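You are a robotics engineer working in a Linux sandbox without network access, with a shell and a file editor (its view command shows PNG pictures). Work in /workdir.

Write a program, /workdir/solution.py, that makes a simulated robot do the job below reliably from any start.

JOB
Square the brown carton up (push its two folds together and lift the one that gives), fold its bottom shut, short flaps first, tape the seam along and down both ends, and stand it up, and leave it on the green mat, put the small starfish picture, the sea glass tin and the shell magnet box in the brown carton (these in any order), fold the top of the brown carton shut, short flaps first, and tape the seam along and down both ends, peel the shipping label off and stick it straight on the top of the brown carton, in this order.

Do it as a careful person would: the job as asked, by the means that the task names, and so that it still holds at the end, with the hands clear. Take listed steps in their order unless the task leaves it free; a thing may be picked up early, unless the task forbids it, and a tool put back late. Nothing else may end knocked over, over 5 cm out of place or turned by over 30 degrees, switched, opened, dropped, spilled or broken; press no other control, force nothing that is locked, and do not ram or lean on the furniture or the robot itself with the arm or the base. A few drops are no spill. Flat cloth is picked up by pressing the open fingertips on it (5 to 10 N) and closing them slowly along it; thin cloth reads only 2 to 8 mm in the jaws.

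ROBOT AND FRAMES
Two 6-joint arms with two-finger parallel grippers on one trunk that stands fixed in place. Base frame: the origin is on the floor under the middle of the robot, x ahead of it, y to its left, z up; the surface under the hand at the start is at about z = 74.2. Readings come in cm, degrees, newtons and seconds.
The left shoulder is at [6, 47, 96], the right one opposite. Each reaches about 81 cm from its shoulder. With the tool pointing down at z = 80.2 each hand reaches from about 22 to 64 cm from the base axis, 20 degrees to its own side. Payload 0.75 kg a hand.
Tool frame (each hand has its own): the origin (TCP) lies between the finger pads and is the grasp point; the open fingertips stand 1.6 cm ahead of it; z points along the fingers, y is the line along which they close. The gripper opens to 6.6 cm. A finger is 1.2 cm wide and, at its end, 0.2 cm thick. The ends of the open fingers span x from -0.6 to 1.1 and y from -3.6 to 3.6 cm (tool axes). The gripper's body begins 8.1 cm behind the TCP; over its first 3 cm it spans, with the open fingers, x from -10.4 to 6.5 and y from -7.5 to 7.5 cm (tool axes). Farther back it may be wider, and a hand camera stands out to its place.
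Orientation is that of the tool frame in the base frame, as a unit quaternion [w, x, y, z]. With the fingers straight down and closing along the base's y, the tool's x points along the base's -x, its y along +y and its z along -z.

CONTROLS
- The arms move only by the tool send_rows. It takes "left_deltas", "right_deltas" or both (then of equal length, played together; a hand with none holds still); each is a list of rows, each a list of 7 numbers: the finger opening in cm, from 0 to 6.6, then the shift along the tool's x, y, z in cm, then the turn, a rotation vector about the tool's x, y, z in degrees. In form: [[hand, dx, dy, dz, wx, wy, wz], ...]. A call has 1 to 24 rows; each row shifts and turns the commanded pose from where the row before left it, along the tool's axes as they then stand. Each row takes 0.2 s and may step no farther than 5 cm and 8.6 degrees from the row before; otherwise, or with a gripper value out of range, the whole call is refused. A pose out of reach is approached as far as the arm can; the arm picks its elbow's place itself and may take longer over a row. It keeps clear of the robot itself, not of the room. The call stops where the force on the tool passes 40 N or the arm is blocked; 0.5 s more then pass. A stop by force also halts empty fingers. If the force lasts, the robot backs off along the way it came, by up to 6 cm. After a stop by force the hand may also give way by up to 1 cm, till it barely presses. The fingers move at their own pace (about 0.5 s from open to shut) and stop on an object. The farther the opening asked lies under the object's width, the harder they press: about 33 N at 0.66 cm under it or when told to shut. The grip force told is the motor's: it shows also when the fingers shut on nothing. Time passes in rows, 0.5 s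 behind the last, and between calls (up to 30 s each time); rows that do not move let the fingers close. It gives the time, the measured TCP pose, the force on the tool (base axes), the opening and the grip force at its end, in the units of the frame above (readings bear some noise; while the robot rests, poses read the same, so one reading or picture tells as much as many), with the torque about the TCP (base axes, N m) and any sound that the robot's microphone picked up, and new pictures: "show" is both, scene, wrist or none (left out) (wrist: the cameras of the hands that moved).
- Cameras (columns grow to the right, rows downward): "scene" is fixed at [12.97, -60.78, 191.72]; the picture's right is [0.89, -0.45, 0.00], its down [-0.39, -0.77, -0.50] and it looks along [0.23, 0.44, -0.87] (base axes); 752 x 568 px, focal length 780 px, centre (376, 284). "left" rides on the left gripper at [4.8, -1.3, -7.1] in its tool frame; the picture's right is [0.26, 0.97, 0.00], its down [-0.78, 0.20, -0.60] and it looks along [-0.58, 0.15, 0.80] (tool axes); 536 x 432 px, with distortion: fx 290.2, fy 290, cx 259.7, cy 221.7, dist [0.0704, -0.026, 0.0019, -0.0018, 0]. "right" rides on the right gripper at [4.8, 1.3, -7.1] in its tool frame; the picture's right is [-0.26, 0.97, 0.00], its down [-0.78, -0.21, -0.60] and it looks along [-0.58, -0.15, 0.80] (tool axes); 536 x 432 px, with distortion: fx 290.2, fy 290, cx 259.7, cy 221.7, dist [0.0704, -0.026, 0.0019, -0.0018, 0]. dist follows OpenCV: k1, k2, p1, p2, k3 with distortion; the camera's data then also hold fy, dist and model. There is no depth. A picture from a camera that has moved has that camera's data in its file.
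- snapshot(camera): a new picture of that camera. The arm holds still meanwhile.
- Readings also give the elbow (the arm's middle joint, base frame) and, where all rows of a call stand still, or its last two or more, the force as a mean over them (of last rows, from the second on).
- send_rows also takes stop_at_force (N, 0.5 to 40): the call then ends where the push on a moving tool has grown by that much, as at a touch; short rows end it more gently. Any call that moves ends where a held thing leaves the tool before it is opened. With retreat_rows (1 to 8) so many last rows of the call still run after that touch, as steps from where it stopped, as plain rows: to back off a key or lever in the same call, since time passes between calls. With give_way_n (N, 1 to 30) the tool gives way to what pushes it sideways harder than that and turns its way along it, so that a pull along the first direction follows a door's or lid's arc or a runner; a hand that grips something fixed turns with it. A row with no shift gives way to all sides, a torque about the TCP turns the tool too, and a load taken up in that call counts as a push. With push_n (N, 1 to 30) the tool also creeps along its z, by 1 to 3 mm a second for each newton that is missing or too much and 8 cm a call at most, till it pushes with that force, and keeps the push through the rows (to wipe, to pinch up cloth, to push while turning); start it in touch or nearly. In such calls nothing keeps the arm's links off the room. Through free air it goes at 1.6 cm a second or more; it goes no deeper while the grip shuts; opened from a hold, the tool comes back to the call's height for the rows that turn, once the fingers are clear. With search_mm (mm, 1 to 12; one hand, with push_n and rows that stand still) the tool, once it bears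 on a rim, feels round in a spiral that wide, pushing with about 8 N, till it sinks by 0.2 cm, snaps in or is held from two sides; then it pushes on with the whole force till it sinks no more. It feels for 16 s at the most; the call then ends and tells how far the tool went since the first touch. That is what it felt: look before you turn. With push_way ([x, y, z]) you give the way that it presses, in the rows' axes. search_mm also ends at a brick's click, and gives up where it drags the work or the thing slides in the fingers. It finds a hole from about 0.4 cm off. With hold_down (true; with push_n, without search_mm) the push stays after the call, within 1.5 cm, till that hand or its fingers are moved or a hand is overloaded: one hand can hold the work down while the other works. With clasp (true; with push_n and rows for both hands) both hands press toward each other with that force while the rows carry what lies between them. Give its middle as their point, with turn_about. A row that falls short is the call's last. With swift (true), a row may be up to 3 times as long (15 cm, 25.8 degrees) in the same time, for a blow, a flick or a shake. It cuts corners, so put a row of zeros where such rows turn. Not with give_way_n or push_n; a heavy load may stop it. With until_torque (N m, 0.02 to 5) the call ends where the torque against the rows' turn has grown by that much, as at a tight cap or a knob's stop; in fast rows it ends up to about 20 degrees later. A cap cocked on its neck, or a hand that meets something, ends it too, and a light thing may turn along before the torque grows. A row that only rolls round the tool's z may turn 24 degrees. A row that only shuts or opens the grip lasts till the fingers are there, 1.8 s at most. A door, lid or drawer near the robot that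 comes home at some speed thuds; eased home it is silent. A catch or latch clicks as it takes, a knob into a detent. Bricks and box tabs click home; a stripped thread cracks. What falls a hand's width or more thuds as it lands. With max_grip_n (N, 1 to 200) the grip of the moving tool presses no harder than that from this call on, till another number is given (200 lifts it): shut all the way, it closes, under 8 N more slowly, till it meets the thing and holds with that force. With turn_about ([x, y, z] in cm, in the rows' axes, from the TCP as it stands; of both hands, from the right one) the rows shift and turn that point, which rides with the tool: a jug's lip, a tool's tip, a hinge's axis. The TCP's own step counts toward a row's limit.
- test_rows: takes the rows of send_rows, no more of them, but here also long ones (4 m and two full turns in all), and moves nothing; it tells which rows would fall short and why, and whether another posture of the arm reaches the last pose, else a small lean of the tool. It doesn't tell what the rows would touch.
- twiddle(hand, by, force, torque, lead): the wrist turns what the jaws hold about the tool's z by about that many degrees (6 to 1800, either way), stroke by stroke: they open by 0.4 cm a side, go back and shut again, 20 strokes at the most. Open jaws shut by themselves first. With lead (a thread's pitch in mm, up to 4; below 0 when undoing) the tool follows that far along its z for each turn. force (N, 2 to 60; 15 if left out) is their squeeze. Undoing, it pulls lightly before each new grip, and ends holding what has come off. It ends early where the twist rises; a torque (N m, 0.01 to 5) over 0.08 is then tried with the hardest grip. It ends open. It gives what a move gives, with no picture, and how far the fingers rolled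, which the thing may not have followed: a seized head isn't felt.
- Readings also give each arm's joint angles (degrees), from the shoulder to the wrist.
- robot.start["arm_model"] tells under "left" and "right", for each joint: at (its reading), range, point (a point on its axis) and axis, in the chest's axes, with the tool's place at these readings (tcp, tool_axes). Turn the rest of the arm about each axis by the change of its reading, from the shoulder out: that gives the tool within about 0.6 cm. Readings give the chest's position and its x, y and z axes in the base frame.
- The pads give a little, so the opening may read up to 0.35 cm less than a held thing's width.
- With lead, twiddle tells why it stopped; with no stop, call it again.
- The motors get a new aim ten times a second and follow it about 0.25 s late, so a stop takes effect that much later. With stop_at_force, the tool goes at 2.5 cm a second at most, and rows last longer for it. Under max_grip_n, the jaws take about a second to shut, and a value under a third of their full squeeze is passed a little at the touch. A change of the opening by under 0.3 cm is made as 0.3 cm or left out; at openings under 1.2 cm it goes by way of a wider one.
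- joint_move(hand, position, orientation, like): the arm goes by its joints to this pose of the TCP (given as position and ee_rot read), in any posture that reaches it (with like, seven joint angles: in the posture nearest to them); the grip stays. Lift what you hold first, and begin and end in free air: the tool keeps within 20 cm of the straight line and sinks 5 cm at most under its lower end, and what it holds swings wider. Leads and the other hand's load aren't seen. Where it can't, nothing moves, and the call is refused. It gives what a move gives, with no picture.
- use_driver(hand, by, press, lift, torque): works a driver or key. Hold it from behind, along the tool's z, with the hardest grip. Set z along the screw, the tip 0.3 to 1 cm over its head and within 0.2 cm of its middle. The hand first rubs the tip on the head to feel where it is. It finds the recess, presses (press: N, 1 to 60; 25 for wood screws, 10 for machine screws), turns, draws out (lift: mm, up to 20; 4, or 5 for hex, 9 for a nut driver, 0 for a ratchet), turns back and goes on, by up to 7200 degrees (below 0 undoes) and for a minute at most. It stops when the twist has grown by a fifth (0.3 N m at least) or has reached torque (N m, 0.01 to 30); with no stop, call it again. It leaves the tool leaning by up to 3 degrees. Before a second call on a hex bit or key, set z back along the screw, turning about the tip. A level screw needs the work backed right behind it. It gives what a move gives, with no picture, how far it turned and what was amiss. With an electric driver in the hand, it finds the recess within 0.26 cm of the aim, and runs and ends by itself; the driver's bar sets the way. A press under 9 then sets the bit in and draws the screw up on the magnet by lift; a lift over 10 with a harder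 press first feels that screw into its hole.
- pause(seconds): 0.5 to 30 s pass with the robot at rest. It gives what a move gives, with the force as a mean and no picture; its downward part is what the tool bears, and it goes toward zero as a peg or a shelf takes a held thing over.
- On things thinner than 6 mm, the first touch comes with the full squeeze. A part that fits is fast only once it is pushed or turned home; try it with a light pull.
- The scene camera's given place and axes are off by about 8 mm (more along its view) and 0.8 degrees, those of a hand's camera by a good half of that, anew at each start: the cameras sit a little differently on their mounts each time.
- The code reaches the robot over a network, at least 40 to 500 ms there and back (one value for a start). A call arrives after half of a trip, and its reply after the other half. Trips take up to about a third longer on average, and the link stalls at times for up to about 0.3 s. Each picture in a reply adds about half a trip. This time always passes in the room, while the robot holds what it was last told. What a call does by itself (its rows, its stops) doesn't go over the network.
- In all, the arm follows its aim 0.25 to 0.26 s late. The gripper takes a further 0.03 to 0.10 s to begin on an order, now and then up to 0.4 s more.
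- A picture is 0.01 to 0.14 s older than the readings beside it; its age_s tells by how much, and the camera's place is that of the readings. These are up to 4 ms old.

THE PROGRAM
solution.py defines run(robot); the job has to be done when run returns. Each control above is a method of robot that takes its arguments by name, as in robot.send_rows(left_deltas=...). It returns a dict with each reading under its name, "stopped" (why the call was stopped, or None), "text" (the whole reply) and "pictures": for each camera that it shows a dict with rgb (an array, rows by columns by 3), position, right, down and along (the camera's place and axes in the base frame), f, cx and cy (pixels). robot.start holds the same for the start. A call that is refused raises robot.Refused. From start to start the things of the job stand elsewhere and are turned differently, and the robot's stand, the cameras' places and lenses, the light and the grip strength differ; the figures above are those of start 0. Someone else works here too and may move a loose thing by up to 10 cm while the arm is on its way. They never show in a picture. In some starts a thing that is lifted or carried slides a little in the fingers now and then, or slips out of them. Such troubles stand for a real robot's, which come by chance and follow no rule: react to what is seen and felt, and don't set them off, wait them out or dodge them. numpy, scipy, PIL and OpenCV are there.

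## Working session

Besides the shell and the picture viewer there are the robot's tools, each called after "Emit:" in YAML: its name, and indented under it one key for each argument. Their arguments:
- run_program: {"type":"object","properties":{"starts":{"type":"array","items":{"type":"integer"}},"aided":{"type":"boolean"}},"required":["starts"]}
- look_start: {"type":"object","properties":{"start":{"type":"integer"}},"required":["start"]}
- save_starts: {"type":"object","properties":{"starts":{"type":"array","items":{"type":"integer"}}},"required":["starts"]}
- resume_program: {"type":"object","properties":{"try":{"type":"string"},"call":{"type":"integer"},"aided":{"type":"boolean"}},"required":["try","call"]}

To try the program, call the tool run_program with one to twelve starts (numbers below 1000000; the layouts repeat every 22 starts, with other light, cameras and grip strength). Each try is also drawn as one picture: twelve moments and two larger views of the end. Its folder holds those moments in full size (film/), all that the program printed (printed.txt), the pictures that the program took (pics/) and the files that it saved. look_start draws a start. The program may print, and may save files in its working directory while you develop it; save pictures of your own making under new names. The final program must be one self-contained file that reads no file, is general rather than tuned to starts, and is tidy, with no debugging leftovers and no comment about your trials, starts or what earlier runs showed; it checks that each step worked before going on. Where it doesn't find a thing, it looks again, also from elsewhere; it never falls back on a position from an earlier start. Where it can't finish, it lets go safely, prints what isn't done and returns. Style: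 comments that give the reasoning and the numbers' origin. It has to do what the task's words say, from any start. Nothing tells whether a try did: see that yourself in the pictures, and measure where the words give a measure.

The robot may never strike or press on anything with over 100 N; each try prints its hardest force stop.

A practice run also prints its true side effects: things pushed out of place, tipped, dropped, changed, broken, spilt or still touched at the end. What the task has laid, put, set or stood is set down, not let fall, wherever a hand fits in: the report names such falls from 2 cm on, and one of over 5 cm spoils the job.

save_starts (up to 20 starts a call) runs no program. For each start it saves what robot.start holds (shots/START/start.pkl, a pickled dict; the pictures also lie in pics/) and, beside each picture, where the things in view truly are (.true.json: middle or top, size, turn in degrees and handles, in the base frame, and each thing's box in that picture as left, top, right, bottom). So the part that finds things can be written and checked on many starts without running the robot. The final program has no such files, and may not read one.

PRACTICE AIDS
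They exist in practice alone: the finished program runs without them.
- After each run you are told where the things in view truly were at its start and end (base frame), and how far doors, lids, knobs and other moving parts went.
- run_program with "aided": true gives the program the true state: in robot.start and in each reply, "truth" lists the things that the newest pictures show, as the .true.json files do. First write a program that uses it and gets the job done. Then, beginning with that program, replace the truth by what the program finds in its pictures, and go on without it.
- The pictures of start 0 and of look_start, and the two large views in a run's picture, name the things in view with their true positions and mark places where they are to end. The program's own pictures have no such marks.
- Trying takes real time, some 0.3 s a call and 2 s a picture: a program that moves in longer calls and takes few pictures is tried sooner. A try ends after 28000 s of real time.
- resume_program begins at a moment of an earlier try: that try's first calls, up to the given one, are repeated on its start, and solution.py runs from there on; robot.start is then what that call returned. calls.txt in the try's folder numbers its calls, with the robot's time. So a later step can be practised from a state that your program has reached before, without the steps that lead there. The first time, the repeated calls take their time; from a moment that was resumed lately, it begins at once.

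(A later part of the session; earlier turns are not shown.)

```bash
cd /workdir && sed -n 1050,1500p solution.py
```

```text
        for _ in range(3):
            for arm in filter(missing, self.arms):
                for q in self.grid_views(arm):
                    self.travel(arm, q, grip=6.6)
                    grid = read_grid(self.look(arm), self.mat, self.carton)
                    self.sightings += [(arm, arm.motors, *grid)] if grid else []
                    if not missing(arm):
                        break
                self.park(arm)
            if self.sightings:
                zeros = [arm.zero for arm in self.arms]
                self.mat, self.sightings = calibrate(self.arms, self.sightings, self.mat)
                for arm, zero in zip(self.arms, zeros):
                    arm.q = arm.q + arm.zero - zero
            if max(map(missing, self.arms)) <= 1:
                return
        if max(map(missing, self.arms)) > wanted - 3:
            raise Trouble("the mat's grid could not be read")

    def calibrate(self, wanted):
        """The arms by the grid, and then the scene camera by the mat's outline."""
        self.calibrate_arms(wanted)
        self.scene = self.scene_as_told
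        view, carton = self.look(), self.carton

        def camera(p):
            return self.scene @ pose(p[:3], rot_exp(p[3:6]))

        def parts(p):  # moving the things the other way is the same as moving the camera
            things = GREEN_MAT.at(self.mat) + carton.changed(p[6:]).parts()
            return [(place(self.scene @ inv(camera(p)), corners), number) for corners, number in things]

        fit, _ = view.match([view.green, view.card], parts, np.zeros(10), (0.8, 0.8, 1.2, 0.8, 0.8, 0.8, 3, 3, 5, 0.5))
        self.scene, self.carton = camera(fit), carton.changed(fit[6:10])

    def find_carton(self, *guesses, skew=0.01, flaps=()):
        """Fit the carton to a scene picture, and tell by how many cm it had to be moved.

        It is in one of the guessed states; skew and flaps say how far those may be off the guess.
        """
        view, best = self.look(), None
        spread = (4, 4, 10, skew, *flaps)
        # Someone may have moved it by 10 cm: where the fit is poor, begin from places round about.
        for x, y in [(0, 0)] + [(8 * cos(a), 8 * sin(a)) for a in range(0, 360, 60)]:
            for guess in guesses or [self.carton]:
                def parts(p):
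                    return GREEN_MAT.at(self.mat) + start.changed(p).parts()

                start = guess.changed((x, y, 0, 0))
                fit, agreement = view.match([view.green, view.card], parts, np.zeros(len(spread)), spread,
                                            (16, 8, 4, 2, 1))
                if best is None or view.misfit < best[0]:
                    best = view.misfit, agreement, start.changed(fit)
            if best[1] > 0.92:
                break
        if best[1] < 0.8:
            raise Trouble("the carton is not as it should be")
        before, self.carton = self.carton, best[2]
        return self.carton.off(before)

    def look_from(self, arm, spot, far, tilts=(0, 15, 30, 45), sides=range(0, 360, 45)):
        """Look at a spot with a hand's camera, at the first of the tilts that the arm allows.  None if none is."""
        options, boxes = [], self.obstacles()
        for tilt in tilts:
            for side in sides if tilt else [0]:
                way = pointing(rot(Z, side) @ X, tilt, Y)[:, 2]
                for turn in range(0, 360, 30):
                    M = pose(spot - far * way, axes(way, x=rot(Z, turn) @ X) @ rot(X, -15)) @ inv(arm.mount)
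                    Q, margin = arm.posture([M])
                    if margin > 5 and arm.clearance(Q, boxes, self.other(arm))[0] > 2:
                        options.append(Q[0])
            if options:
                self.travel(arm, min(options, key=lambda q: np.abs((q - arm.q) * SWEEP).sum()), grip=6.6)
                return self.look(arm)
        return None

    def bare_mat(self, view):
        """The mat's pixels, as its edge could pass for a thing's."""
        mat = (view.paint(GREEN_MAT.at(self.mat)) > 0) & (view.green > 0.3)
        return cv2.dilate(np.uint8(mat), np.ones((7, 7))) > 0

    def spot(self, view, kind, centre, reach):
        """The likeliest pose of a loose thing in a view, and its score."""
        M, score = view.find(kind, centre, reach, self.bare_mat(view))
        if kind is GUN and score:  # its parts lie at different heights, which the flat pattern ignores
            fit, _ = view.match([view.blue, view.orange], lambda p: GUN.at(M @ level_pose(*p)),
                                (0, 0, 0), (1, 1, 4), (4, 2, 1))
            M = M @ level_pose(*fit)
        return M, score

    def survey(self, arm, kinds):
        """Find things on an arm's side of the table with its camera."""
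        scores = dict.fromkeys(kinds, 0.5)  # in glaring light a thing may never score more than a little over that

        def spots():
            """Where they were last, where the scene camera sees something like them, and then all over."""
            yield from [self.places[kind][:2, 3] for kind in kinds if kind in self.places]
            self.park(arm)
            scene = self.look()
            for kind in kinds:
                if scores[kind] < SURE:
                    yield scene.search(kind, (50, 32 * arm.side), 25, kind.turns, 0.4, self.bare_mat(scene))[0][:2]
            yield from [(x, y * arm.side) for y in (38, 22, 50) for x in (42, 60, 30)]

        for x, y in spots():
            view = self.look_from(arm, vec(x, y, TABLE + 3), 40)
            for kind in kinds if view else []:
                M, score = self.spot(view, kind, (x, y), 25)
                taken = any(norm((M - P)[:2, 3]) < 4 for other, P in self.places.items() if other is not kind)
                if score > max(scores[kind], SURE * taken):
                    self.places[kind], scores[kind] = M, score
            if min(scores.values()) > SURE:
                break
        for kind in kinds:
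            if scores[kind] == 0.5:
                raise Trouble("the %s was not found" % kind.name)

    def is_still_there(self, arm, kind):
        """A last look from just over a thing, where too little of it shows to do more than check."""
        view, M = self.look(arm), self.places[kind]
        turns = [heading(M[:, 0]) + turn for turn in (-20, 0, 20)]
        (x, y, _), _ = view.search(kind, M[:2, 3], 10, turns, 0.2, self.bare_mat(view))
        return norm((x, y) - M[:2, 3]) < 1.2

    def reach_for(self, arm, kind, choose, grip):
        """Bring a hand over a loose thing and look again from there, as it may be moved meanwhile.

        choose gives the path for the thing's pose; its first pose has the thing in the hand's picture.
        """
        for _ in range(5):
            before = self.places[kind]
            path = choose(before)
            self.approach({arm: path}, grip)
            M, score = self.spot(self.look(arm), kind, before[:2, 3], 12)
            M = pose(M[:3, 3], before[:3, :3]) if kind is TIN else M
            if score > 0.35 and steps_between(M, before, 1.5, 8) == 1:
                self.places[kind] = M
                return [M @ inv(before) @ P for P in path]
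            if score > SURE:
                self.places[kind] = M
            else:
                self.survey(arm, [kind])
        raise Trouble("the %s could not be made out from close by" % kind.name)


# ----------------------------------------------------------------------------
# Squaring the carton up and standing it on its top flaps.
# ----------------------------------------------------------------------------
SPRUNG = 76  # the skew that the carton keeps by itself


class Squaring(Sight):
    def reach_for_carton(self, paths_for, grip, **loose):
        """Bring the hands to the paths for the carton; it may be moved meanwhile, so look again from there."""
        for _ in range(4):
            self.approach(paths_for(self.carton), grip)
            moved = self.find_carton(**loose)
            paths = paths_for(self.carton)
            if moved < 1.7:
                self.approach({arm: path for arm, path in paths.items() if not arm.leads_into(path)}, grip)
                self.go({arm: path[0] for arm, path in paths.items()}, 1)
                return paths
        raise Trouble("the carton does not stay in its place")

    def squaring_paths(self, carton):
        """Fingertip poses, in a frame under the middle of the lower wall: the walls are 22 and 15 cm."""
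        base = level_pose(carton.x, carton.y, carton.turn, MAT) @ pose(-X * HALF_SHORT * cos(carton.skew))

        def at(x, z, tilt):
            return base @ tip_at(vec(x, 0, z), pointing(X, tilt, -Y))

        def fold(angle, out=0.0):
            """The right fold swings round the lower wall's right edge, against the flank of the finger.

            That flank has to face the left fold: if it faced higher, the carton would ride up it.
            """
            aside = np.interp(angle, (2, 10, 45), (0.3, 0, 0.2))
            under = np.interp(angle, (2, 10, 45), (0.57, 0.45, 1.2))
            tilt = np.interp(angle, (10, 45), (-22, -5))
            return at(11 + aside + out + 15 * cos(angle), CARD - under + 15 * sin(angle), tilt)

        first = carton.skew if carton.skew > 8 else 2
        # The left fingertip stays on the mat; its hand leans back before the left wall rises against it.
        left = [at(-13, 7, 30), at(-12.5, 1.5, 30), at(-12.3, 0, 30), at(-11.3, 0, 30)]
        right = [shifted(fold(first, 2), 6 * Z), shifted(fold(first, 1.5), Z), fold(first, 1.2), fold(first)]
        for angle in np.interp(range(7), (0, 1, 2, 6), (first + 8, first + 17, first + 27, 92)):
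            left.append(at(-11.2, 0, np.interp(angle, (50, 92), (30, 45))))
            right.append(fold(angle))
        # Let go at 90 degrees it would fall flat again.  Folded on to 130 it springs back to about 76.
        for angle in (6, 12, 20, 28, 37, 45, 30, 15, 5, 0):
            left.append(at(11 - 21.9 * cos(angle), 0.4 + 21.9 * sin(angle), 45 + angle / 4))
            right.append(at(10.7, 14.3, -8 - angle / 2))
        left += [at(-12.5, 2, 45), at(-15, 8, 45)]
        right += [at(16, 14.3, -15), at(19, 20, -15)]
        return {self.left: left, self.right: right}

    def slide_carton(self, goal, within=1.2):
        """Slide the flat or shut carton under two fingertips, which grip it better than the mat does."""
        def paths_for(carton):
            flat = carton.stance == "lying"
            top = level_pose(carton.x, carton.y, carton.turn, MAT + 0.9) if flat else shifted(carton.rim, CARD * Z)
            spots = ((-10, 0), (11, 0)) if flat else ((-7, 4.5), (7, -4.5))  # beside the tape
            return {arm: [arm.reaching(place(top, (*spot, z))) for z in (6, 2, 0)]
                    for arm, spot in zip(self.arms, spots)}

        for force in (6, 9, 12):
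            if self.carton.off(goal) < within:
                break
            paths = self.reach_for_carton(paths_for, 0)
            start, push = self.carton, {arm: -force * Z for arm in self.arms}
            way = [paths_for(start.changed(share * vec(goal.x - start.x, goal.y - start.y, goal.turn - start.turn, 0)))
                   for share in (0.25, 0.5, 0.75, 1)]
            self.go({arm: path[1:] for arm, path in paths.items()}, 1)
            self.press(push)
            self.go({arm: [paths[arm][2] for paths in way] for arm in self.arms}, 1, 2)
            self.let_up(*self.arms)
            self.go({arm: path[0] for arm, path in way[-1].items()})
            self.find_carton(goal)

    def squaring_place(self):
        """Where both hands have the most room: mostly aslant, with the right fold beside the gun's slim handle."""
        def room(carton):
            paths = [(arm, path[1:18:2]) for arm, path in self.squaring_paths(carton).items()]
            paths.append((self.left, self.standing_path(carton.squared(SPRUNG))))
            return min(arm.room(path, self.things()) for arm, path in paths)

        places = [self.carton.but(x=x, y=y, turn=turn) for x, turn in ((37, -120), (38.5, -115), (41, -110))
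                  for y in (-10, -8.5, -11.5, -7, -13)]
        return max(places, key=lambda carton: min(room(carton), 2))

    def table_height(self, arm):
        """Lower the fingertip till it touches.  The arm is so stiff that way that each step is worth 15 N."""
        for height in TABLE + np.arange(0.7, -0.9, -0.15):
            self.nudge(arm, (height - place(arm.aim, TIP)[2]) * Z, 0.3)
            if arm.force[2] > 6:  # friction alone reads up to 3 N
                break
        return place(arm.read, TIP)[2]

    def square_up(self):
        left, right = self.arms
        for force in (24, 27, 30):
            if self.carton.skew < 8:
                self.slide_carton(self.squaring_place())
            paths = self.reach_for_carton(self.squaring_paths, 0)
            along = self.carton.frame[:3, 0] * (force if self.carton.skew < 12 else 3)

            def run(first, last, step, **options):
                self.go({arm: path[first:last + 1] for arm, path in paths.items()}, step, **options)

            run(1, 1, 1)
            self.settle(left, right)
            if self.carton.skew <= 8:  # a flat fold is so low that each millimetre counts
                high = min(self.table_height(right) - TABLE, 0.6)
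                paths[right] = [shifted(M, high * Z) for M in paths[right]]
            run(2, 2, 0.4, push={left: -4 * Z})
            self.settle(right, within=0.1)
            run(3, 3, 0.4)
            # Nearly flat, the carton only starts to open under about 20 N; lifted without that it tips as a plank.
            self.press({left: along - 4 * Z, right: -along})
            run(4, 4, 0.4)
            run(5, 6, 0.7, push={left: along / 10 - 2 * Z, right: -along / 10})
            run(7, 10, 0.7, push={left: 0 * Z, right: 0 * Z})
            run(11, 22, 0.7)
            self.carton = self.carton.squared(SPRUNG)
            self.park(right, left)
            self.find_carton(self.carton, self.carton.squared(4), skew=20)
            if self.carton.skew > 60:
                return
        raise Trouble("the carton did not square up")

    def taping_place(self, stance):
        """Across the right arm's line of reach, and so near that its shoulder bears the gun at the far end."""
        return Carton(stance, np.clip(self.mat[0, 3] - 3, 40, 42), -7, -47)

    def standing_path(self, carton):
        goal = self.taping_place("on flaps")
        at = vec(HALF_SHORT * cos(carton.skew) - 6.5, HALF_SHORT * sin(carton.skew) + CARD / 2, HALF_WALL + FLAP - 2)
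        R = axes((sin(20), 0, -cos(20)), x=-X)  # this slant keeps the forearm's roll in range
        # The hand comes in sloping by 12 degrees, which keeps the wrist off the robot's platform.
        reach = [carton.frame @ pose(at + back * Z, rot(X, -12) @ R) for back in (5, 0)]
        # The carton hangs from the flap's crease and droops, so it is carried high until it is upright.
        return reach + [shifted(blend(carton.frame, goal.frame, share), lift * Z) @ pose(at, R) for share, lift in
                        ((0, 7), (0.2, 11), (0.4, 11), (0.6, 10), (0.8, 8), (1, 5), (1, 1.5), (1, -0.2))]

    def stand_on_top_flaps(self):
        """Take the upper bottom flap between the left fingers and swing the carton upright under it."""
        left = self.left
        for _ in range(4):
            path = self.reach_for_carton(lambda carton: {left: self.standing_path(carton)}, 4, skew=5)[left]
            lying, upright = self.carton, self.taping_place("on flaps").but(skew=self.carton.skew)
            self.go({left: path[1]}, 1)
            self.settle(left)
            self.set_grip(0, left, max_grip_n=200)
            try:
                left.carry(0.12)
                self.go({left: path[2:-1]}, 2, 5)
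                self.settle(left)
                self.go({left: path[-1]}, 0.5)
                left.carry()
                states = [upright]
            except Slipped:
                states = [lying, lying.but(x=upright.x, y=upright.y, turn=-85), upright, upright.but(turn=-85)]
            self.set_grip(4, left)
            self.go({left: left.aim @ pose(-7 * Z)})
            self.carton = states[0]
            self.park(left)
            self.find_carton(*states, skew=8)
            if self.carton.stance == "on flaps":
                return
        raise Trouble("the carton could not be stood on its top flaps")


# ----------------------------------------------------------------------------
# Folding an end of the carton shut.  Poses are in the frame of the rim:
# x along the seam, toward the right arm's end, and z up.
# ----------------------------------------------------------------------------
class Folding(Squaring):
    def bending_pose(self, carton, hinge, along, way, angle, gap, lean):
        """One fingertip on a flap that is bent this way by this angle, with the other so far before it."""
        radius, tilt = np.interp(angle, (40, 90), (6.1, 4.5)), np.interp(angle, (0, 40, 70, 110), (3, 8, 20, 12))
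        tip = hinge - 0.4 * Z + radius * (Z * cos(angle) + way * sin(angle)) + 0.3 * (Z * sin(angle) - way * cos(angle))
        # Leaning along the crease, the hand's body stays clear of the other flaps.
        R = axes(pointing(way, tilt, along)[:, 2] - along * np.tan(np.radians(lean)), x=along)
        return carton.rim @ tip_at(tip + gap / 2 * (way * cos(tilt) + Z * sin(tilt)), R)

    def short_flap_pose(self, carton, arm, angle, gap=0.0):
        along = vec(cos(carton.skew), sin(carton.skew), 0) * arm.side
        # The near camera has to dip in between the long flaps before the hand leans to lift the far one over them.
        lean = np.interp(angle, (105, 140), (10, 21))
        hinge = -arm.side * HALF_LONG * X - 2.3 * along
        return self.bending_pose(carton, hinge, along, np.cross(along, Z), angle, gap, lean)

    def from_both_sides(self, force):
        """A force of the left hand, in the carton's axes, and its mirror image for the right hand."""
        return {arm: self.carton.frame[:3, :3] @ (vec(arm.side, arm.side, 1) * force) for arm in self.arms}

    def pinch_and_bend(self, pose_for, way, goal):
        """Pinch two opposite flaps, pull the carton square and to the goal by them, and bend them to 75 degrees."""
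        def paths_for(carton):
            states = [(0, CARD), (11, 0.7), (22, 1), (32, 1.4), (42, 1.7), (46, 3.2), (60, 3.2), (75, 3.2)]
            pinch = {arm: pose_for(carton, arm, 0, CARD) for arm in self.arms}
            return {arm: [shifted(pinch[arm], 4.5 * Z), pinch[arm]] + [pose_for(goal, arm, *state) for state in states]
                    for arm in self.arms}

        paths = self.reach_for_carton(paths_for, 4.5)
        self.go({arm: path[1] for arm, path in paths.items()}, 1)
        self.settle(*self.arms)
        self.set_grip(0, *self.arms, max_grip_n=8)
        self.go({arm: path[2] for arm, path in paths.items()}, 1, 2)
        self.carton = goal
        # The hands stay upright, so the fingers have to part as the flaps lean over between them.
        for grip, part, ahead, down in ((0, np.s_[3:5], 3, 1), (1.4, np.s_[5:7], 4, 2), (3.2, np.s_[7:], 1, 5)):
            self.left.grip = self.right.grip = grip
            self.go({arm: path[part] for arm, path in paths.items()}, 0.6,
                    push=self.from_both_sides(way * ahead - Z * down))

    def crease(self, pose_for, way, most):
        """Bend two flaps on from about 75 degrees and let them go: they spring back by about 55 degrees."""
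        def bend(angles, step, force):
            self.go({arm: [pose_for(self.carton, arm, angle) for angle in angles] for arm in self.arms}, step,
                    push=self.from_both_sides(force))

        self.left.grip = self.right.grip = 0
        bend((85, 95), 0.6, -5 * Z)
        bend(np.linspace(95, most, 6)[1:], 0.5, 6.5 * (way * cos(most) - Z * sin(most)))
        self.settle(*self.arms, within=1.2)
        self.take(self.robot.pause(seconds=15))  # a crease gives way slowly
        bend(np.linspace(most, most - 105, 11)[1:], 1, 0 * Z)
        self.go({arm: shifted(arm.aim, out) for arm, out in self.from_both_sides(4.5 * Z - 1.5 * way).items()})

    def fold_short_flaps(self):
        """The long flaps would jam on short ones that do not rest near 90; there, these also keep the carton square."""
        def paths_for(carton):
            angles = np.linspace(min(*carton.flaps[:2], 60) - 20, 80, 8)
            paths = {arm: [self.short_flap_pose(carton, arm, angle) for angle in angles] for arm in self.arms}
            return {arm: [shifted(path[0], 4.5 * Z)] + path for arm, path in paths.items()}

        if max(self.carton.flaps[:2]) < 30:
            goal = self.taping_place(self.carton.stance).but(flaps=(40, 40, *self.carton.flaps[2:]))
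            self.pinch_and_bend(self.short_flap_pose, X, goal)
        else:
            self.go({arm: path[1:] for arm, path in self.reach_for_carton(paths_for, 0).items()}, 0.7)
        self.crease(self.short_flap_pose, X, 146)
        self.carton = self.carton.but(flaps=(85, 85, *self.carton.flaps[2:]))

    def long_flap_pose(self, carton, arm, angle):
        inward = -arm.side * Y
        back = np.interp(angle, (-75, -15), (2.5, 0.5))  # the edge of a spread flap rides on the finger's shank
        up, out = Z * cos(angle) + inward * sin(angle), Z * sin(angle) - inward * cos(angle)
        tip = -inward * HALF_SHORT + 5.5 * up + back * out
        # Each arm comes aslant from its own end.  Flatter fingers would lift the carton by its spread flaps.
        slant, least = (60, 45) if arm is self.left else (30, 27)
        tilt = np.interp(angle, (-20, 20, 90), (least, 45, 40))
        return carton.rim @ tip_at(tip, pointing(rot(Z, slant) @ inward, tilt, -arm.side * Z))

    def fold_long_flaps(self):
        """Both at once, so that the pushes cancel.  False if they jam on a short flap."""
        def paths_for(carton):
            first = min(carton.flaps[2:])
            angles = np.maximum((first, first * 0.67 + 7, first * 0.33 + 14, 22, 35, 50, 65, 78, 90), first - 5)
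            paths = {arm: [self.long_flap_pose(carton, arm, angle) for angle in angles] for arm in self.arms}
            return {arm: [shifted(path[0], 3.5 * arm.side * carton.frame[:3, 1])] + path for arm, path in paths.items()}

        paths = self.reach_for_carton(paths_for, 0)
        for part in (np.s_[1:3], np.s_[3:6]):
            self.go({arm: path[part] for arm, path in paths.items()}, 0.5, push=self.from_both_sides((0, -4, -1.5)))
        for force in (4, 4, 7, 7, 10, 10, 13, 13, None):
            if (self.right.lag() - self.left.lag()) @ self.carton.frame[:3, 1] < 1.2:
                break
            if force is None:
                self.go({arm: path[4::-1] for arm, path in paths.items()}, 1, push=self.from_both_sides((0, 0, 0)))
                return False
            self.press(self.from_both_sides((0, -force, -0.3 * force)), 20)
        self.go({arm: path[6:] for arm, path in paths.items()}, 0.5, push=self.from_both_sides((0, 0, -5)))
        self.carton = self.carton.but(flaps=(90,) * 4)
        return True

    def fold_shut(self):
        """Ends with the left hand holding both long flaps down, one fingertip on each."""
        left, right = self.arms
        if min(self.carton.flaps) > 25:  # folded once already, and perhaps pushed away since
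            self.slide_carton(self.taping_place(self.carton.stance).but(flaps=self.carton.flaps), 3)
        for _ in range(3):
            if max(self.carton.flaps[2:]) < 25:
                self.fold_short_flaps()
            if self.fold_long_flaps():
                break
        else:
            raise Trouble("the flaps jam")
        self.press({right: -7 * Z})
        self.find_carton()
        rim = self.carton.rim
        self.go({left: shifted(left.aim, rim[:3, :3] @ vec(0, 3, 9))}, 1.5, push={left: 0 * Z})
        # Its flap has sprung up to 40 degrees; the outer fingertip takes it down again.
        path = [rim @ tip_at(vec(-7.5, y, z), pointing(X, 45, -Z))
                for y, z in ((1.2, 8), (1.2, 3), (0.3, 1.5), (0, 0.4))]
        left.grip = 6.6
        self.go({left: path[0]})
        self.settle(left)
        self.go({left: path[1]}, 0.7)
        # 20 N, at a friction of 0.3, keep the carton from sliding under the roller and the tape's pull.
        self.go({left: path[2:]}, 0.4, push={left: -20 * Z})
        self.go({right: shifted(right.aim, rim[:3, :3] @ vec(0, -4, 5))}, 1.5, push={right: 0 * Z})


# ----------------------------------------------------------------------------
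# Taking the tape gun up and putting it back.
# ----------------------------------------------------------------------------
ROLLER = vec(14.15, -5.1, 76.9)  # in the gun's frame; its radius is 1.2
GUN_GRIP = pose((-3.5, -1.7, 76.6), pointing(X, 0, X))  # at the root of the handle, as near the weight as can be
SWIVEL = 3.8  # degrees by which its nose sinks round the pads, give or take 1.5
```

```bash
cd /workdir && sed -n 1500,1930p solution.py
```

```text
SWIVEL = 3.8  # degrees by which its nose sinks round the pads, give or take 1.5
GUN_ROLL = ((drum(3.6, 0.8, 5.15, (74.6, 79.4)), 2), (drum(3.6, 0.8, 3.5, 79.4), 1))  # the tape and its hub
OVER, BESIDE = (7, 6, 30), (17, 4, 45)  # clear of the carton: see gun_pose()
GUN_BALLS = np.array([(3.9, 0.8, 76.9, 6.3), (*ROLLER, 2.8), (10, -3, 76.9, 3.5)]
                     + [(x, -1.7, 76.9, 2) for x in (-8, -11, -14)])


def gun_in_hand(seat, swivel):
    """The gun's pose in the tool frame when it is off its seat by so much, and its nose has sunk round the pads."""
    pads = pose(GUN_GRIP[:3, 3] - 0.9 * Z)
    return inv(GUN_GRIP) @ pads @ pose(R=rot(Y, swivel)) @ inv(pads) @ pose(seat)


def handy_place(M):
    """The nearest place where the gun points about ahead and is near enough for the shoulder to lift it."""
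    return level_pose(np.clip(M[0, 3], 44, 49), np.clip(M[1, 3], -46, -38), np.clip(heading(M[:, 0]), -15, -5))


def lies_at(M, goal):
    return steps_between(M, goal, 2, 8) == 1


class GunHandling(Folding):
    gun_home = None  # where it lay before the robot touched it
    gun_astray = False  # it has not been seen at its handy place since it was last touched
    gun_seat = gun_width = None  # how the hand's camera saw it sit, and the fingers' opening then
    gun_swivel, gun_grip = SWIVEL, GUN_GRIP  # how far its nose is taken to have sunk, and the tool's pose on it

    def gun_pose(self, x, z, lean):
        """The tool's pose with the roller's axis at (x, z) in the rim's frame, and the gun leaning toward +x."""
        R = rot(Y, lean) @ np.column_stack([-Z, X, -Y])
        return self.carton.rim @ pose(vec(x, 0, z) - R @ ROLLER, R) @ self.gun_grip

    def hold_gun(self, swivel):
        """The handle is 2.2 cm thick and the gun weighs 4 N, which draw it out of the pads by some 3 mm."""
        gun = gun_in_hand(0.3 * X, swivel)
        self.gun_swivel, self.gun_grip = swivel, inv(gun)
        balls = np.column_stack([place(gun, GUN_BALLS[:, :3]), GUN_BALLS[:, 3]])
        self.right.carry(1.5, balls, 4.0, place(gun, (2, -0.5, 76.9)), place(gun, ROLLER))

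    def gun_path(self, home):
        """Tool poses to look at the gun, to reach it, and to raise it.

        Lifted flat, the gun swivels in the fingers, so it is rolled on to its edge with its nose on the table.
        The hand begins with 11 degrees of that roll, which keeps the forearm off the end of its turn.
        """
        def rolled(point, roll, dip=0):
            return home @ pose(point, rot(Y, dip) @ rot(X, roll)) @ pose(-point)

        # The camera sees nothing beyond its own side of the hand, so the hand looks from a tipped pose.
        look = rolled(GUN_GRIP[:3, 3], 30) @ pose((-2, -1.7, 91), pointing(X, 28, X))
        reach = [rolled(GUN_GRIP[:3, 3], 11) @ GUN_GRIP @ pose(-back * Z) for back in (6, 0)]
        nose = vec(ROLLER[0], ROLLER[1] - 1.2, TABLE)
        options = [[look] + reach + [shifted(rolled(nose, roll, dip), lift * Z) @ GUN_GRIP
                                     for roll, dip, lift in ((25, 1, 0), (most, 3, 0), (most, 5, 9))]
                   for most in (60, 52, 45, 38)]
        return max(options, key=lambda path: min(self.right.posture(path)[1], 5))

    def carrying_path(self, raised):
        """On from the raised gun's pose, low over the table and round the leaflet, to beside the carton."""
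        roller = inv(self.gun_grip) @ pose(ROLLER)
        first, last, path = raised @ roller, self.gun_pose(*BESIDE) @ roller, []
        for share, back in ((0.2, 3), (0.4, 5), (0.6, 5), (0.8, 3), (1, 0)):
            M = shifted(blend(first, last, share), -back * X)
            M[2, 3] = np.interp(share, (0, 0.3, 0.75, 1), (first[2, 3], TABLE + 6, TABLE + 7, last[2, 3]))
            path.append(M @ inv(roller))
        return path

    def grip_handle(self, path):
        """Go in from one pose to the other and shut the hand on the gun's handle.  False if it is not there."""
        right = self.right
        self.go({right: path[0]}, 1.5)
        self.settle(right)
        if not self.creep(right, path[1]):
            return False
        self.settle(right)
        self.set_grip(0, right, max_grip_n=200)
        return 1.6 < right.width < 2.7

    def release_handle(self):
        self.right.carry()
        self.set_grip(5, self.right)
        self.go({self.right: self.right.aim @ pose(-7 * Z)}, 1.5)

    def take_gun(self, then):
        """Take the gun from a handy place and bring it beside the carton, in a posture that suits the poses to come."""
        right = self.right

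        def choose(M):
            path = self.gun_path(M)
            return path + self.carrying_path(path[-1]) + then if lies_at(M, handy_place(M)) else path[:1]

        for _ in range(5):
            if self.gun_astray:
                self.slide_gun(handy_place(self.gun_home))
            before = self.places[GUN]
            path = self.reach_for(right, GUN, choose, 5)
            if self.gun_home is None or steps_between(self.places[GUN], before, 3, 12) > 1:  # someone else has moved it
                self.gun_home = self.places[GUN]
            self.gun_astray = True
            if len(path) > 1:
                if self.grip_handle(path[1:3]):
                    return self.raise_gun(path[3:6])
                self.release_handle()
        raise Trouble("the tape gun could not be gripped")

    def raise_gun(self, path):
        right = self.right
        del self.places[GUN]
        self.hold_gun(0)
        self.go({right: path[:2]}, 1.2, 5)
        # With its nose on the table the gun's swivel is known: later pictures are compared with this one.
        self.gun_seat = self.fit_gun((0, 0, 0, SWIVEL), (0.5, 0.2, 0.5, 0.001))[0][:3]
        self.go({right: path[2]}, 1.2, 5)
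        self.gun_width = right.width
        self.hold_gun(SWIVEL)
        self.go({right: self.carrying_path(path[2])}, 1.5, 5)

    def note_gun_slipped(self):
        self.places[GUN] = pose((*place(self.right.read, 4 * Z)[:2], 0))
        self.set_grip(5, self.right)

    def slide_gun(self, goal):
        """Find the gun, and slide it along the table till it is seen to lie at the goal."""
        right = self.right

        def path(turn, pitch, lean):
            R = rot(X, lean) @ pointing(X, pitch, rot(Z, turn) @ X)
            here, there = (M @ pose(GUN_GRIP[:3, 3], R) for M in (self.places[GUN], goal))
            reach = [here @ pose(-back * Z) for back in (6, 0)]
            return reach + [shifted(blend(here, there, t), 0.3 * Z) for t in (0.1, 0.5, 1)]

        for _ in range(4):
            self.survey(right, [GUN])
            self.gun_astray = not lies_at(self.places[GUN], goal)
            if not self.gun_astray:
                return
            boxes = self.things(but=GUN) + self.carton.boxes()
            slants = sorted(((pitch, lean) for pitch in (5, -15, 25, -35, 45) for lean in (0, 12, -12)), key=norm)
            best = right.roomiest([path(turn, *slant) for slant in slants for turn in (0, 180)], boxes, 1)
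            self.approach({right: best}, 5)
            if self.grip_handle(best[:2]):
                self.go({right: best[2:]}, 1, 4)
                self.places[GUN] = goal
            self.release_handle()
        raise Trouble("the tape gun could not be slid to its place")

    def fit_gun(self, start, spread):
        """Fit the seat and the swivel of gun_in_hand() to the roll of tape in the hand's own picture."""
        view = self.look(self.right)

        def parts(p):
            gun = self.right.read @ gun_in_hand(p[:3], p[3])
            return [(place(gun, corners), number) for corners, number in GUN_ROLL]

        return view.match([ramp(view.blueness - view.redness, 0.1, 0.25), view.card], parts, start, spread, (16, 8, 4))

    def gun_sits_well(self, most_swivel):
        """It may swivel on in the fingers.  The picture shows only more than the usual, and that 1 degree over."""
        (*_, swivel), agreement = self.fit_gun((*self.gun_seat, 8), (0.001, 0.001, 0.001, 15))
        self.hold_gun(swivel - 1 if swivel > 6 and agreement > 0.7 else SWIVEL)
        seated = abs(self.gun_seat[0]) < 1.2 and abs(self.right.width - self.gun_width) < 0.13
        return seated and agreement > 0.88 and self.gun_swivel < most_swivel

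    def put_gun_down(self):
        right, goal = self.right, handy_place(self.gun_home)
        up = [P @ inv(GUN_GRIP) @ self.gun_grip for P in self.gun_path(goal)[2:]]
        way = self.carrying_path(up[-1])[::-1] + up[::-1]
        try:
            self.approach({right: way}, 0)
            self.go({right: way[1:-3]}, 1.5, 5)
            self.settle(right)
            self.go({right: way[-3:]}, 1, 5)
            self.release_handle()
            self.places[GUN] = goal
        except Slipped:
            self.note_gun_slipped()


# ----------------------------------------------------------------------------
# Taping: up one end, along the seam and down the other end.  A point of the way
# is (x, z, lean), as in gun_pose().  About 1 N m twists the gun in the fingers,
# so it always leans the way that the roller is pushed.
# ----------------------------------------------------------------------------
END, TOP = HALF_LONG + CARD + 1.2, CARD / 2 + 1.2  # the roller on an end wall and on the flaps
LEG = -3.9  # the roller's lowest point; with its loose ends the strip goes 6 cm down each wall


class Closing(GunHandling):
    taped = None  # the stance in which the carton was last taped

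    def on_wall(self, x, z):
        """The flatter the gun lies, the less the wall twists it, but near the mat the hand needs room."""
        heights, leans = ((5.7, 13), (55, 68)) if x > 0 else ((5.7, 9), (-62, -68))
        return x, z, np.interp(self.carton.rim[2, 3] + z - MAT, heights, leans)

    def roller_at(self, tool):
        return place(inv(self.carton.rim) @ tool, self.right.point)

    def roll(self, points, push=(0, 0), step=0.45):
        """Take the roller through the points, while its push (x, z) grows to the one given."""
        right, push = self.right, self.carton.rim[:3, :3] @ vec(push[0], 0, push[1])
        self.go({right: [self.gun_pose(*point) for point in points]}, step, 4, push={right: push})
        if push.any() and not -0.15 < right.width - self.gun_width < 0.33:  # 3.3 mm are a twist of 15 degrees
            raise Caught("the tape gun has shifted in the fingers")

    def find_wall(self, way):
        self.settle(self.right)
        if not self.feel(self.right, way * self.carton.rim[:3, 0], 4):
            raise Trouble("the roller did not meet the carton")
        return self.roller_at(self.right.aim)[0]

    def bear_on(self, point, force, sunk):
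        """Press the roller on.  Where carton or gun yield the push fades, so the aim follows by up to 2 cm."""
        inward = vec(*unit(force), 0)
        for _ in range(3):
            self.roll([point + sunk * inward], force)
            beyond = -self.right.lag() @ self.carton.rim[:3, :3] @ inward[[0, 2, 1]]
            if beyond < 0.2 or sunk == 2:
                break
            sunk = min(sunk + beyond, 2)
        return sunk

    def lay_tape(self, way, press):
        """Press the roller on and roll it along the way.  False if the tape does not stick.

        It sticks under 5 N or more and within 1.3 cm of the seam, and only then is the roll heard to rip, once in
        2.5 cm.  While it is silent a harder press is tried, then other swivels: 4 degrees move the roller by 1.2 cm.
        """
        inward, sunk = vec(*unit(press), 0), 0
        for start, end in zip(way, way[1:]):
            swivel = self.gun_swivel
            for harder, change in ((0, 0), (2, 0), (2, -4), (2, 4)):
                if harder:
                    self.roll([end + (sunk - 1) * inward])
                    self.hold_gun(swivel + change)
                    self.roll([start + (sunk - 1) * inward])
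                self.heard, force = "", press + harder * inward[:2]
                sunk, along = self.bear_on(start, force, sunk), np.subtract(end, start)[:2]
                if norm(along) > 3:  # long enough to rip by itself
                    self.heard = self.heard.replace("rip", "")
                # The tape's pull and the joints' friction hold the roller back with about 3 N.
                self.roll([end + sunk * inward], force + 3 * unit(along))
                if "rip" in self.heard:
                    break
            else:
                self.hold_gun(swivel)
                return False
        return True

    def untwisted(self, x, z, lean):
        """Make up for a twist by the near wall: one that parts the fingers by 1 mm leaves the roller 14 mm behind."""
        behind = np.clip(14 * (self.right.width - self.gun_width), 0, 3)
        return x - behind * cos(lean), z + behind * sin(lean), lean

    def tape_near_end(self):
        """Up the wall and over the edge.  Returns where the roller is to come down; None if the tape does not stick."""
        self.roll([BESIDE], step=2)
        self.find_carton()
        self.roll([self.on_wall(END + 2.3, LEG)], step=1)
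        x = self.find_wall(-1)
        if not self.lay_tape([self.on_wall(x, z) for z in (LEG, LEG + 1.3, -0.3)], (-6.5, 0)):
            self.roll([self.on_wall(x + 3, LEG), BESIDE], step=1)
            return None
        self.roll([self.untwisted(*self.on_wall(x, 0.5))], (-5, 3))
        # A roller that is at all low catches on the flaps' ends, so it hops over them.
        self.roll([self.untwisted(x + 0.5, TOP + 1.5, 50)], (0, 3))
        self.roll([self.untwisted(x - 2, TOP + 1.5, 20)], (0, 2))
        return self.untwisted(x - 2.5, TOP, 20)

    def tape_flaps(self, *way):
        for leg in zip(way, way[1:]):
            if not self.lay_tape(leg, (0, -7)) or "snap" in self.heard:
                raise Trouble("the tape does not stick to the flaps")

    def hold_beside_seam(self):
        """The left hand makes way, and holds the carton down beside the tape.  Returns its way there."""
        left, rim, R = self.left, self.carton.rim, pointing(unit((1, -1, 0)), 45, -Z)
        way = [rim @ tip_at(vec(*at), R) for at in ((-6, 9, 7), (0, 5.5, 4), (0, 5.5, 0.4))]
        self.let_up(left)
        self.go({left: [shifted(left.aim, 2 * Z), shifted(left.aim, rim[:3, :3] @ vec(-4, 0, 6))]}, 1)
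        left.grip = 0
        self.go({left: way[:2]})
        self.settle(left)
        self.go({left: way[2]}, 0.7)
        self.press({left: -16 * Z})
        self.find_carton()
        return way

    def tape_far_end(self, top):
        """Over the edge, which shows as the roller sinks under the top, and down the wall.  Returns the wall's x."""
        for beyond in (0, 0.5, 1, 1.5):
            if self.roller_at(self.right.read)[2] > top - 0.6:
                self.roll([(0.3 - END - beyond, top - 0.5, -40)], (-1, -4))
        self.roll([self.on_wall(-END - 1.2, -0.6)])
        x = self.find_wall(1)
        with contextlib.suppress(Caught):  # leg_length() sees whether it has stuck
            self.lay_tape([self.on_wall(x, z) for z in (-0.8, LEG - 0.3)], (7.5, 0))
        return x

    def cut_tape(self, x):
        """Drawn away by 10 cm, the gun cuts it.  It swings about the hand: farther out, the shoulder would give."""
        for away, rise, lean in ((1, -0.6, -30), (6.5, -0.3, -12), (9, 0.3, -3), (11, 1, 5), (14, 3, 10)):
            if away < 10 or not self.heard.endswith("snap"):
                self.roll([(x - away, LEG + rise, lean)], step=0.7)
        if not self.heard.endswith("snap"):
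            raise Trouble("the tape was not cut")

    def tape_seam(self, most_swivel):
        """Begins with the left hand on the flaps.  Returns early, with it still there, where a new grip may help."""
        left, right = self.arms
        way = [self.on_wall(x, z) for x, z in ((END, LEG), (END, 0), (-END, 0), (-END, LEG))]
        self.take_gun([self.gun_pose(*point) for point in way[:2] + [(0, TOP, 15)] + way[2:] + [(-26, -2, 10)]])
        self.go({right: self.gun_pose(*OVER)}, 2, 4)
        self.settle(right)
        landing = self.gun_sits_well(most_swivel) and self.tape_near_end()
        if not landing:
            return
        self.tape_flaps(landing, (4.5, TOP, 18), (0, TOP, 15))
        self.press({right: -6 * Z})
        top = self.roller_at(right.read)[2]
        holding = self.hold_beside_seam()  # half the seam is enough to keep the flaps shut
        self.hold_gun(self.gun_swivel - 1)  # pressed on the flaps, it swivels back a little
        self.tape_flaps((0, top, 15), (-5, top, 10), (1.7 - END, top, -15))
        x = self.tape_far_end(top)
        self.cut_tape(x)
        self.taped = self.carton.stance
        self.let_up(left)
        self.go({right: [self.gun_pose(x - 9, 1, 5), self.gun_pose(x - 4, 7, 10)], left: holding[1::-1]}, 1)
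        self.travel(right, self.gun_pose(*OVER))
        self.gun_sits_well(most_swivel)

    def tape_up(self):
        for most_swivel in (8, 8, 15, 15, 15):
            try:
                self.tape_seam(most_swivel)
                self.put_gun_down()
            except Slipped:
                self.note_gun_slipped()
            if self.taped == self.carton.stance:
                return self.slide_gun(handy_place(self.gun_home))
        raise Trouble("the tape could not be got to stick")

    def leg_length(self, arm):
        """How far the tape goes down the end wall on an arm's side: in log colour it is 0.5 redder than card."""
        wall = shifted(self.carton.rim, -arm.side * (HALF_LONG + CARD) * self.carton.rim[:3, 0])
        inward = self.carton.turn + (0 if arm is self.left else 180)
        view = self.look_from(arm, place(wall, -2 * Z), 24, (50, 40, 60), inward + vec(0, -20, 20, -40, 40))
        self.park(arm)
        if view is None:
            raise Trouble("there is no looking at the carton's end")
        brown, depths = view.redness - view.blueness, np.arange(1, 7, 0.2)
        middle, beside = (np.median(view.sample(brown, place(wall, [slab([0], [y], -depths) for y in ys])), 0)
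                          for ys in ((-1, -0.5, 0, 0.5, 1), (-6, -5, -4.5, 4.5, 5, 6)))
        return min(depths[middle < beside + 0.15], default=7)

    def close_end(self):
        if self.taped != self.carton.stance:
            self.fold_shut()
            self.tape_up()
        self.park(self.right, self.left)
        self.find_carton()
        if any(self.leg_length(arm) < 4.5 for arm in self.arms):
            self.taped = None
            raise Trouble("the tape does not reach down both ends")


# ----------------------------------------------------------------------------
# Turning the carton over and opening it wide.
# ----------------------------------------------------------------------------
class Turning(Closing):
    def loading_place(self):
        """Between the arms, wholly on the mat, and within the left hand's reach from end to end."""
        return self.carton.but(x=max(38, self.mat[0, 3] - 6), y=2, turn=-85)

    def clasp_pose(self, carton, arm, roll, lift, out=0.0, pitch=10):
        """Both open fingertips on an end wall, in line with the centre of weight, with the carton rolled so far.

        Tipped by more than 12 degrees they would skid on the card.  The hands are set off sideways against
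        each other: whichever tips touch first, three of them will.
        """
        weight = 1.6  # from the walls' middle toward the top flaps
        height = carton.frame[2, 3] + (weight if carton.stance == "on bottom" else -weight)
        frame = level_pose(carton.x, carton.y, carton.turn, height + lift) @ pose(R=rot(X, roll))
        spot = arm.side * vec(-HALF_LONG - CARD - out, 1.65, 0)
        return frame @ tip_at(spot, pointing(arm.side * X, 90 - pitch * cos(roll), Z))

    def clasp_way(self, carton, arm, roll):
        """Down beside an end wall and on to it."""
        return [self.clasp_pose(carton, arm, roll, *at) for at in ((12, 2.5, 30), (1, 2), (0, 0))]

    def clasp_place(self, wanted, roll):
        """A place on the mat, near the one wanted, where the hands can come down so low."""
        def room(carton):
            return min(arm.room(self.clasp_way(carton, arm, roll), self.things()) for arm in self.arms)

        places = [wanted.changed((x, y, turn, 0)) for x in (0, -2, 2) for y in (0, -2, -4, -6) for turn in (0, 10, -10)]
        places.sort(key=lambda c: 2 * abs(c.x - wanted.x) + abs(c.y - wanted.y) + abs(c.turn - wanted.turn) / 4)
        return max(places, key=lambda carton: min(room(carton), 0.5))

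    def turning_paths(self, carton, goal):
        def path(arm, sense):
            # 7 cm up, the flaps swing clear of the mat and the hands of what lies beside it.
            way = vec(goal.x - carton.x, goal.y - carton.y, goal.turn - carton.turn, 0)
            rolling = [self.clasp_pose(carton.changed(way * roll / 180), arm, sense * roll, 7)
                       for roll in range(0, 181, 15)]
            setting_down = [self.clasp_pose(goal, arm, 180, 1.5)] + self.clasp_way(goal, arm, 180)[::-1]
            return self.clasp_way(carton, arm, 0) + rolling + setting_down

        options = [{arm: path(arm, sense) for arm in self.arms} for sense in (1, -1)]
        return max(options, key=lambda paths: min(arm.posture(path)[1] for arm, path in paths.items()))

    def turn_over(self):
        def run(part, step, turn=5, **options):
            self.go({arm: path[part] for arm, path in paths.items()}, step, turn, **options)

        if self.carton.stance == "on bottom":
            return
        self.slide_carton(self.clasp_place(self.loading_place().but(y=-2), 0))
        goal = self.clasp_place(self.loading_place().but(stance="on bottom", flaps=(0, 0, 0, 0)), 180)
        paths = self.reach_for_carton(lambda carton: self.turning_paths(carton, goal), 6.6)
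        run(1, 1.5)
        self.settle(*self.arms)
        run(2, 0.5)
        self.press(self.from_both_sides((14, 0, 0)))
        for part in (np.s_[3:6], np.s_[6:13], np.s_[13:-3]):
            run(part, 1.2)
            if norm(place(self.left.read, TIP) - place(self.right.read, TIP)) < 2 * HALF_LONG - 2:
                raise Slipped("the carton slipped from between the hands")
        run(-3, 0.4)
        run(-2, 0.5, push=self.from_both_sides((0, 0, 0)))
```

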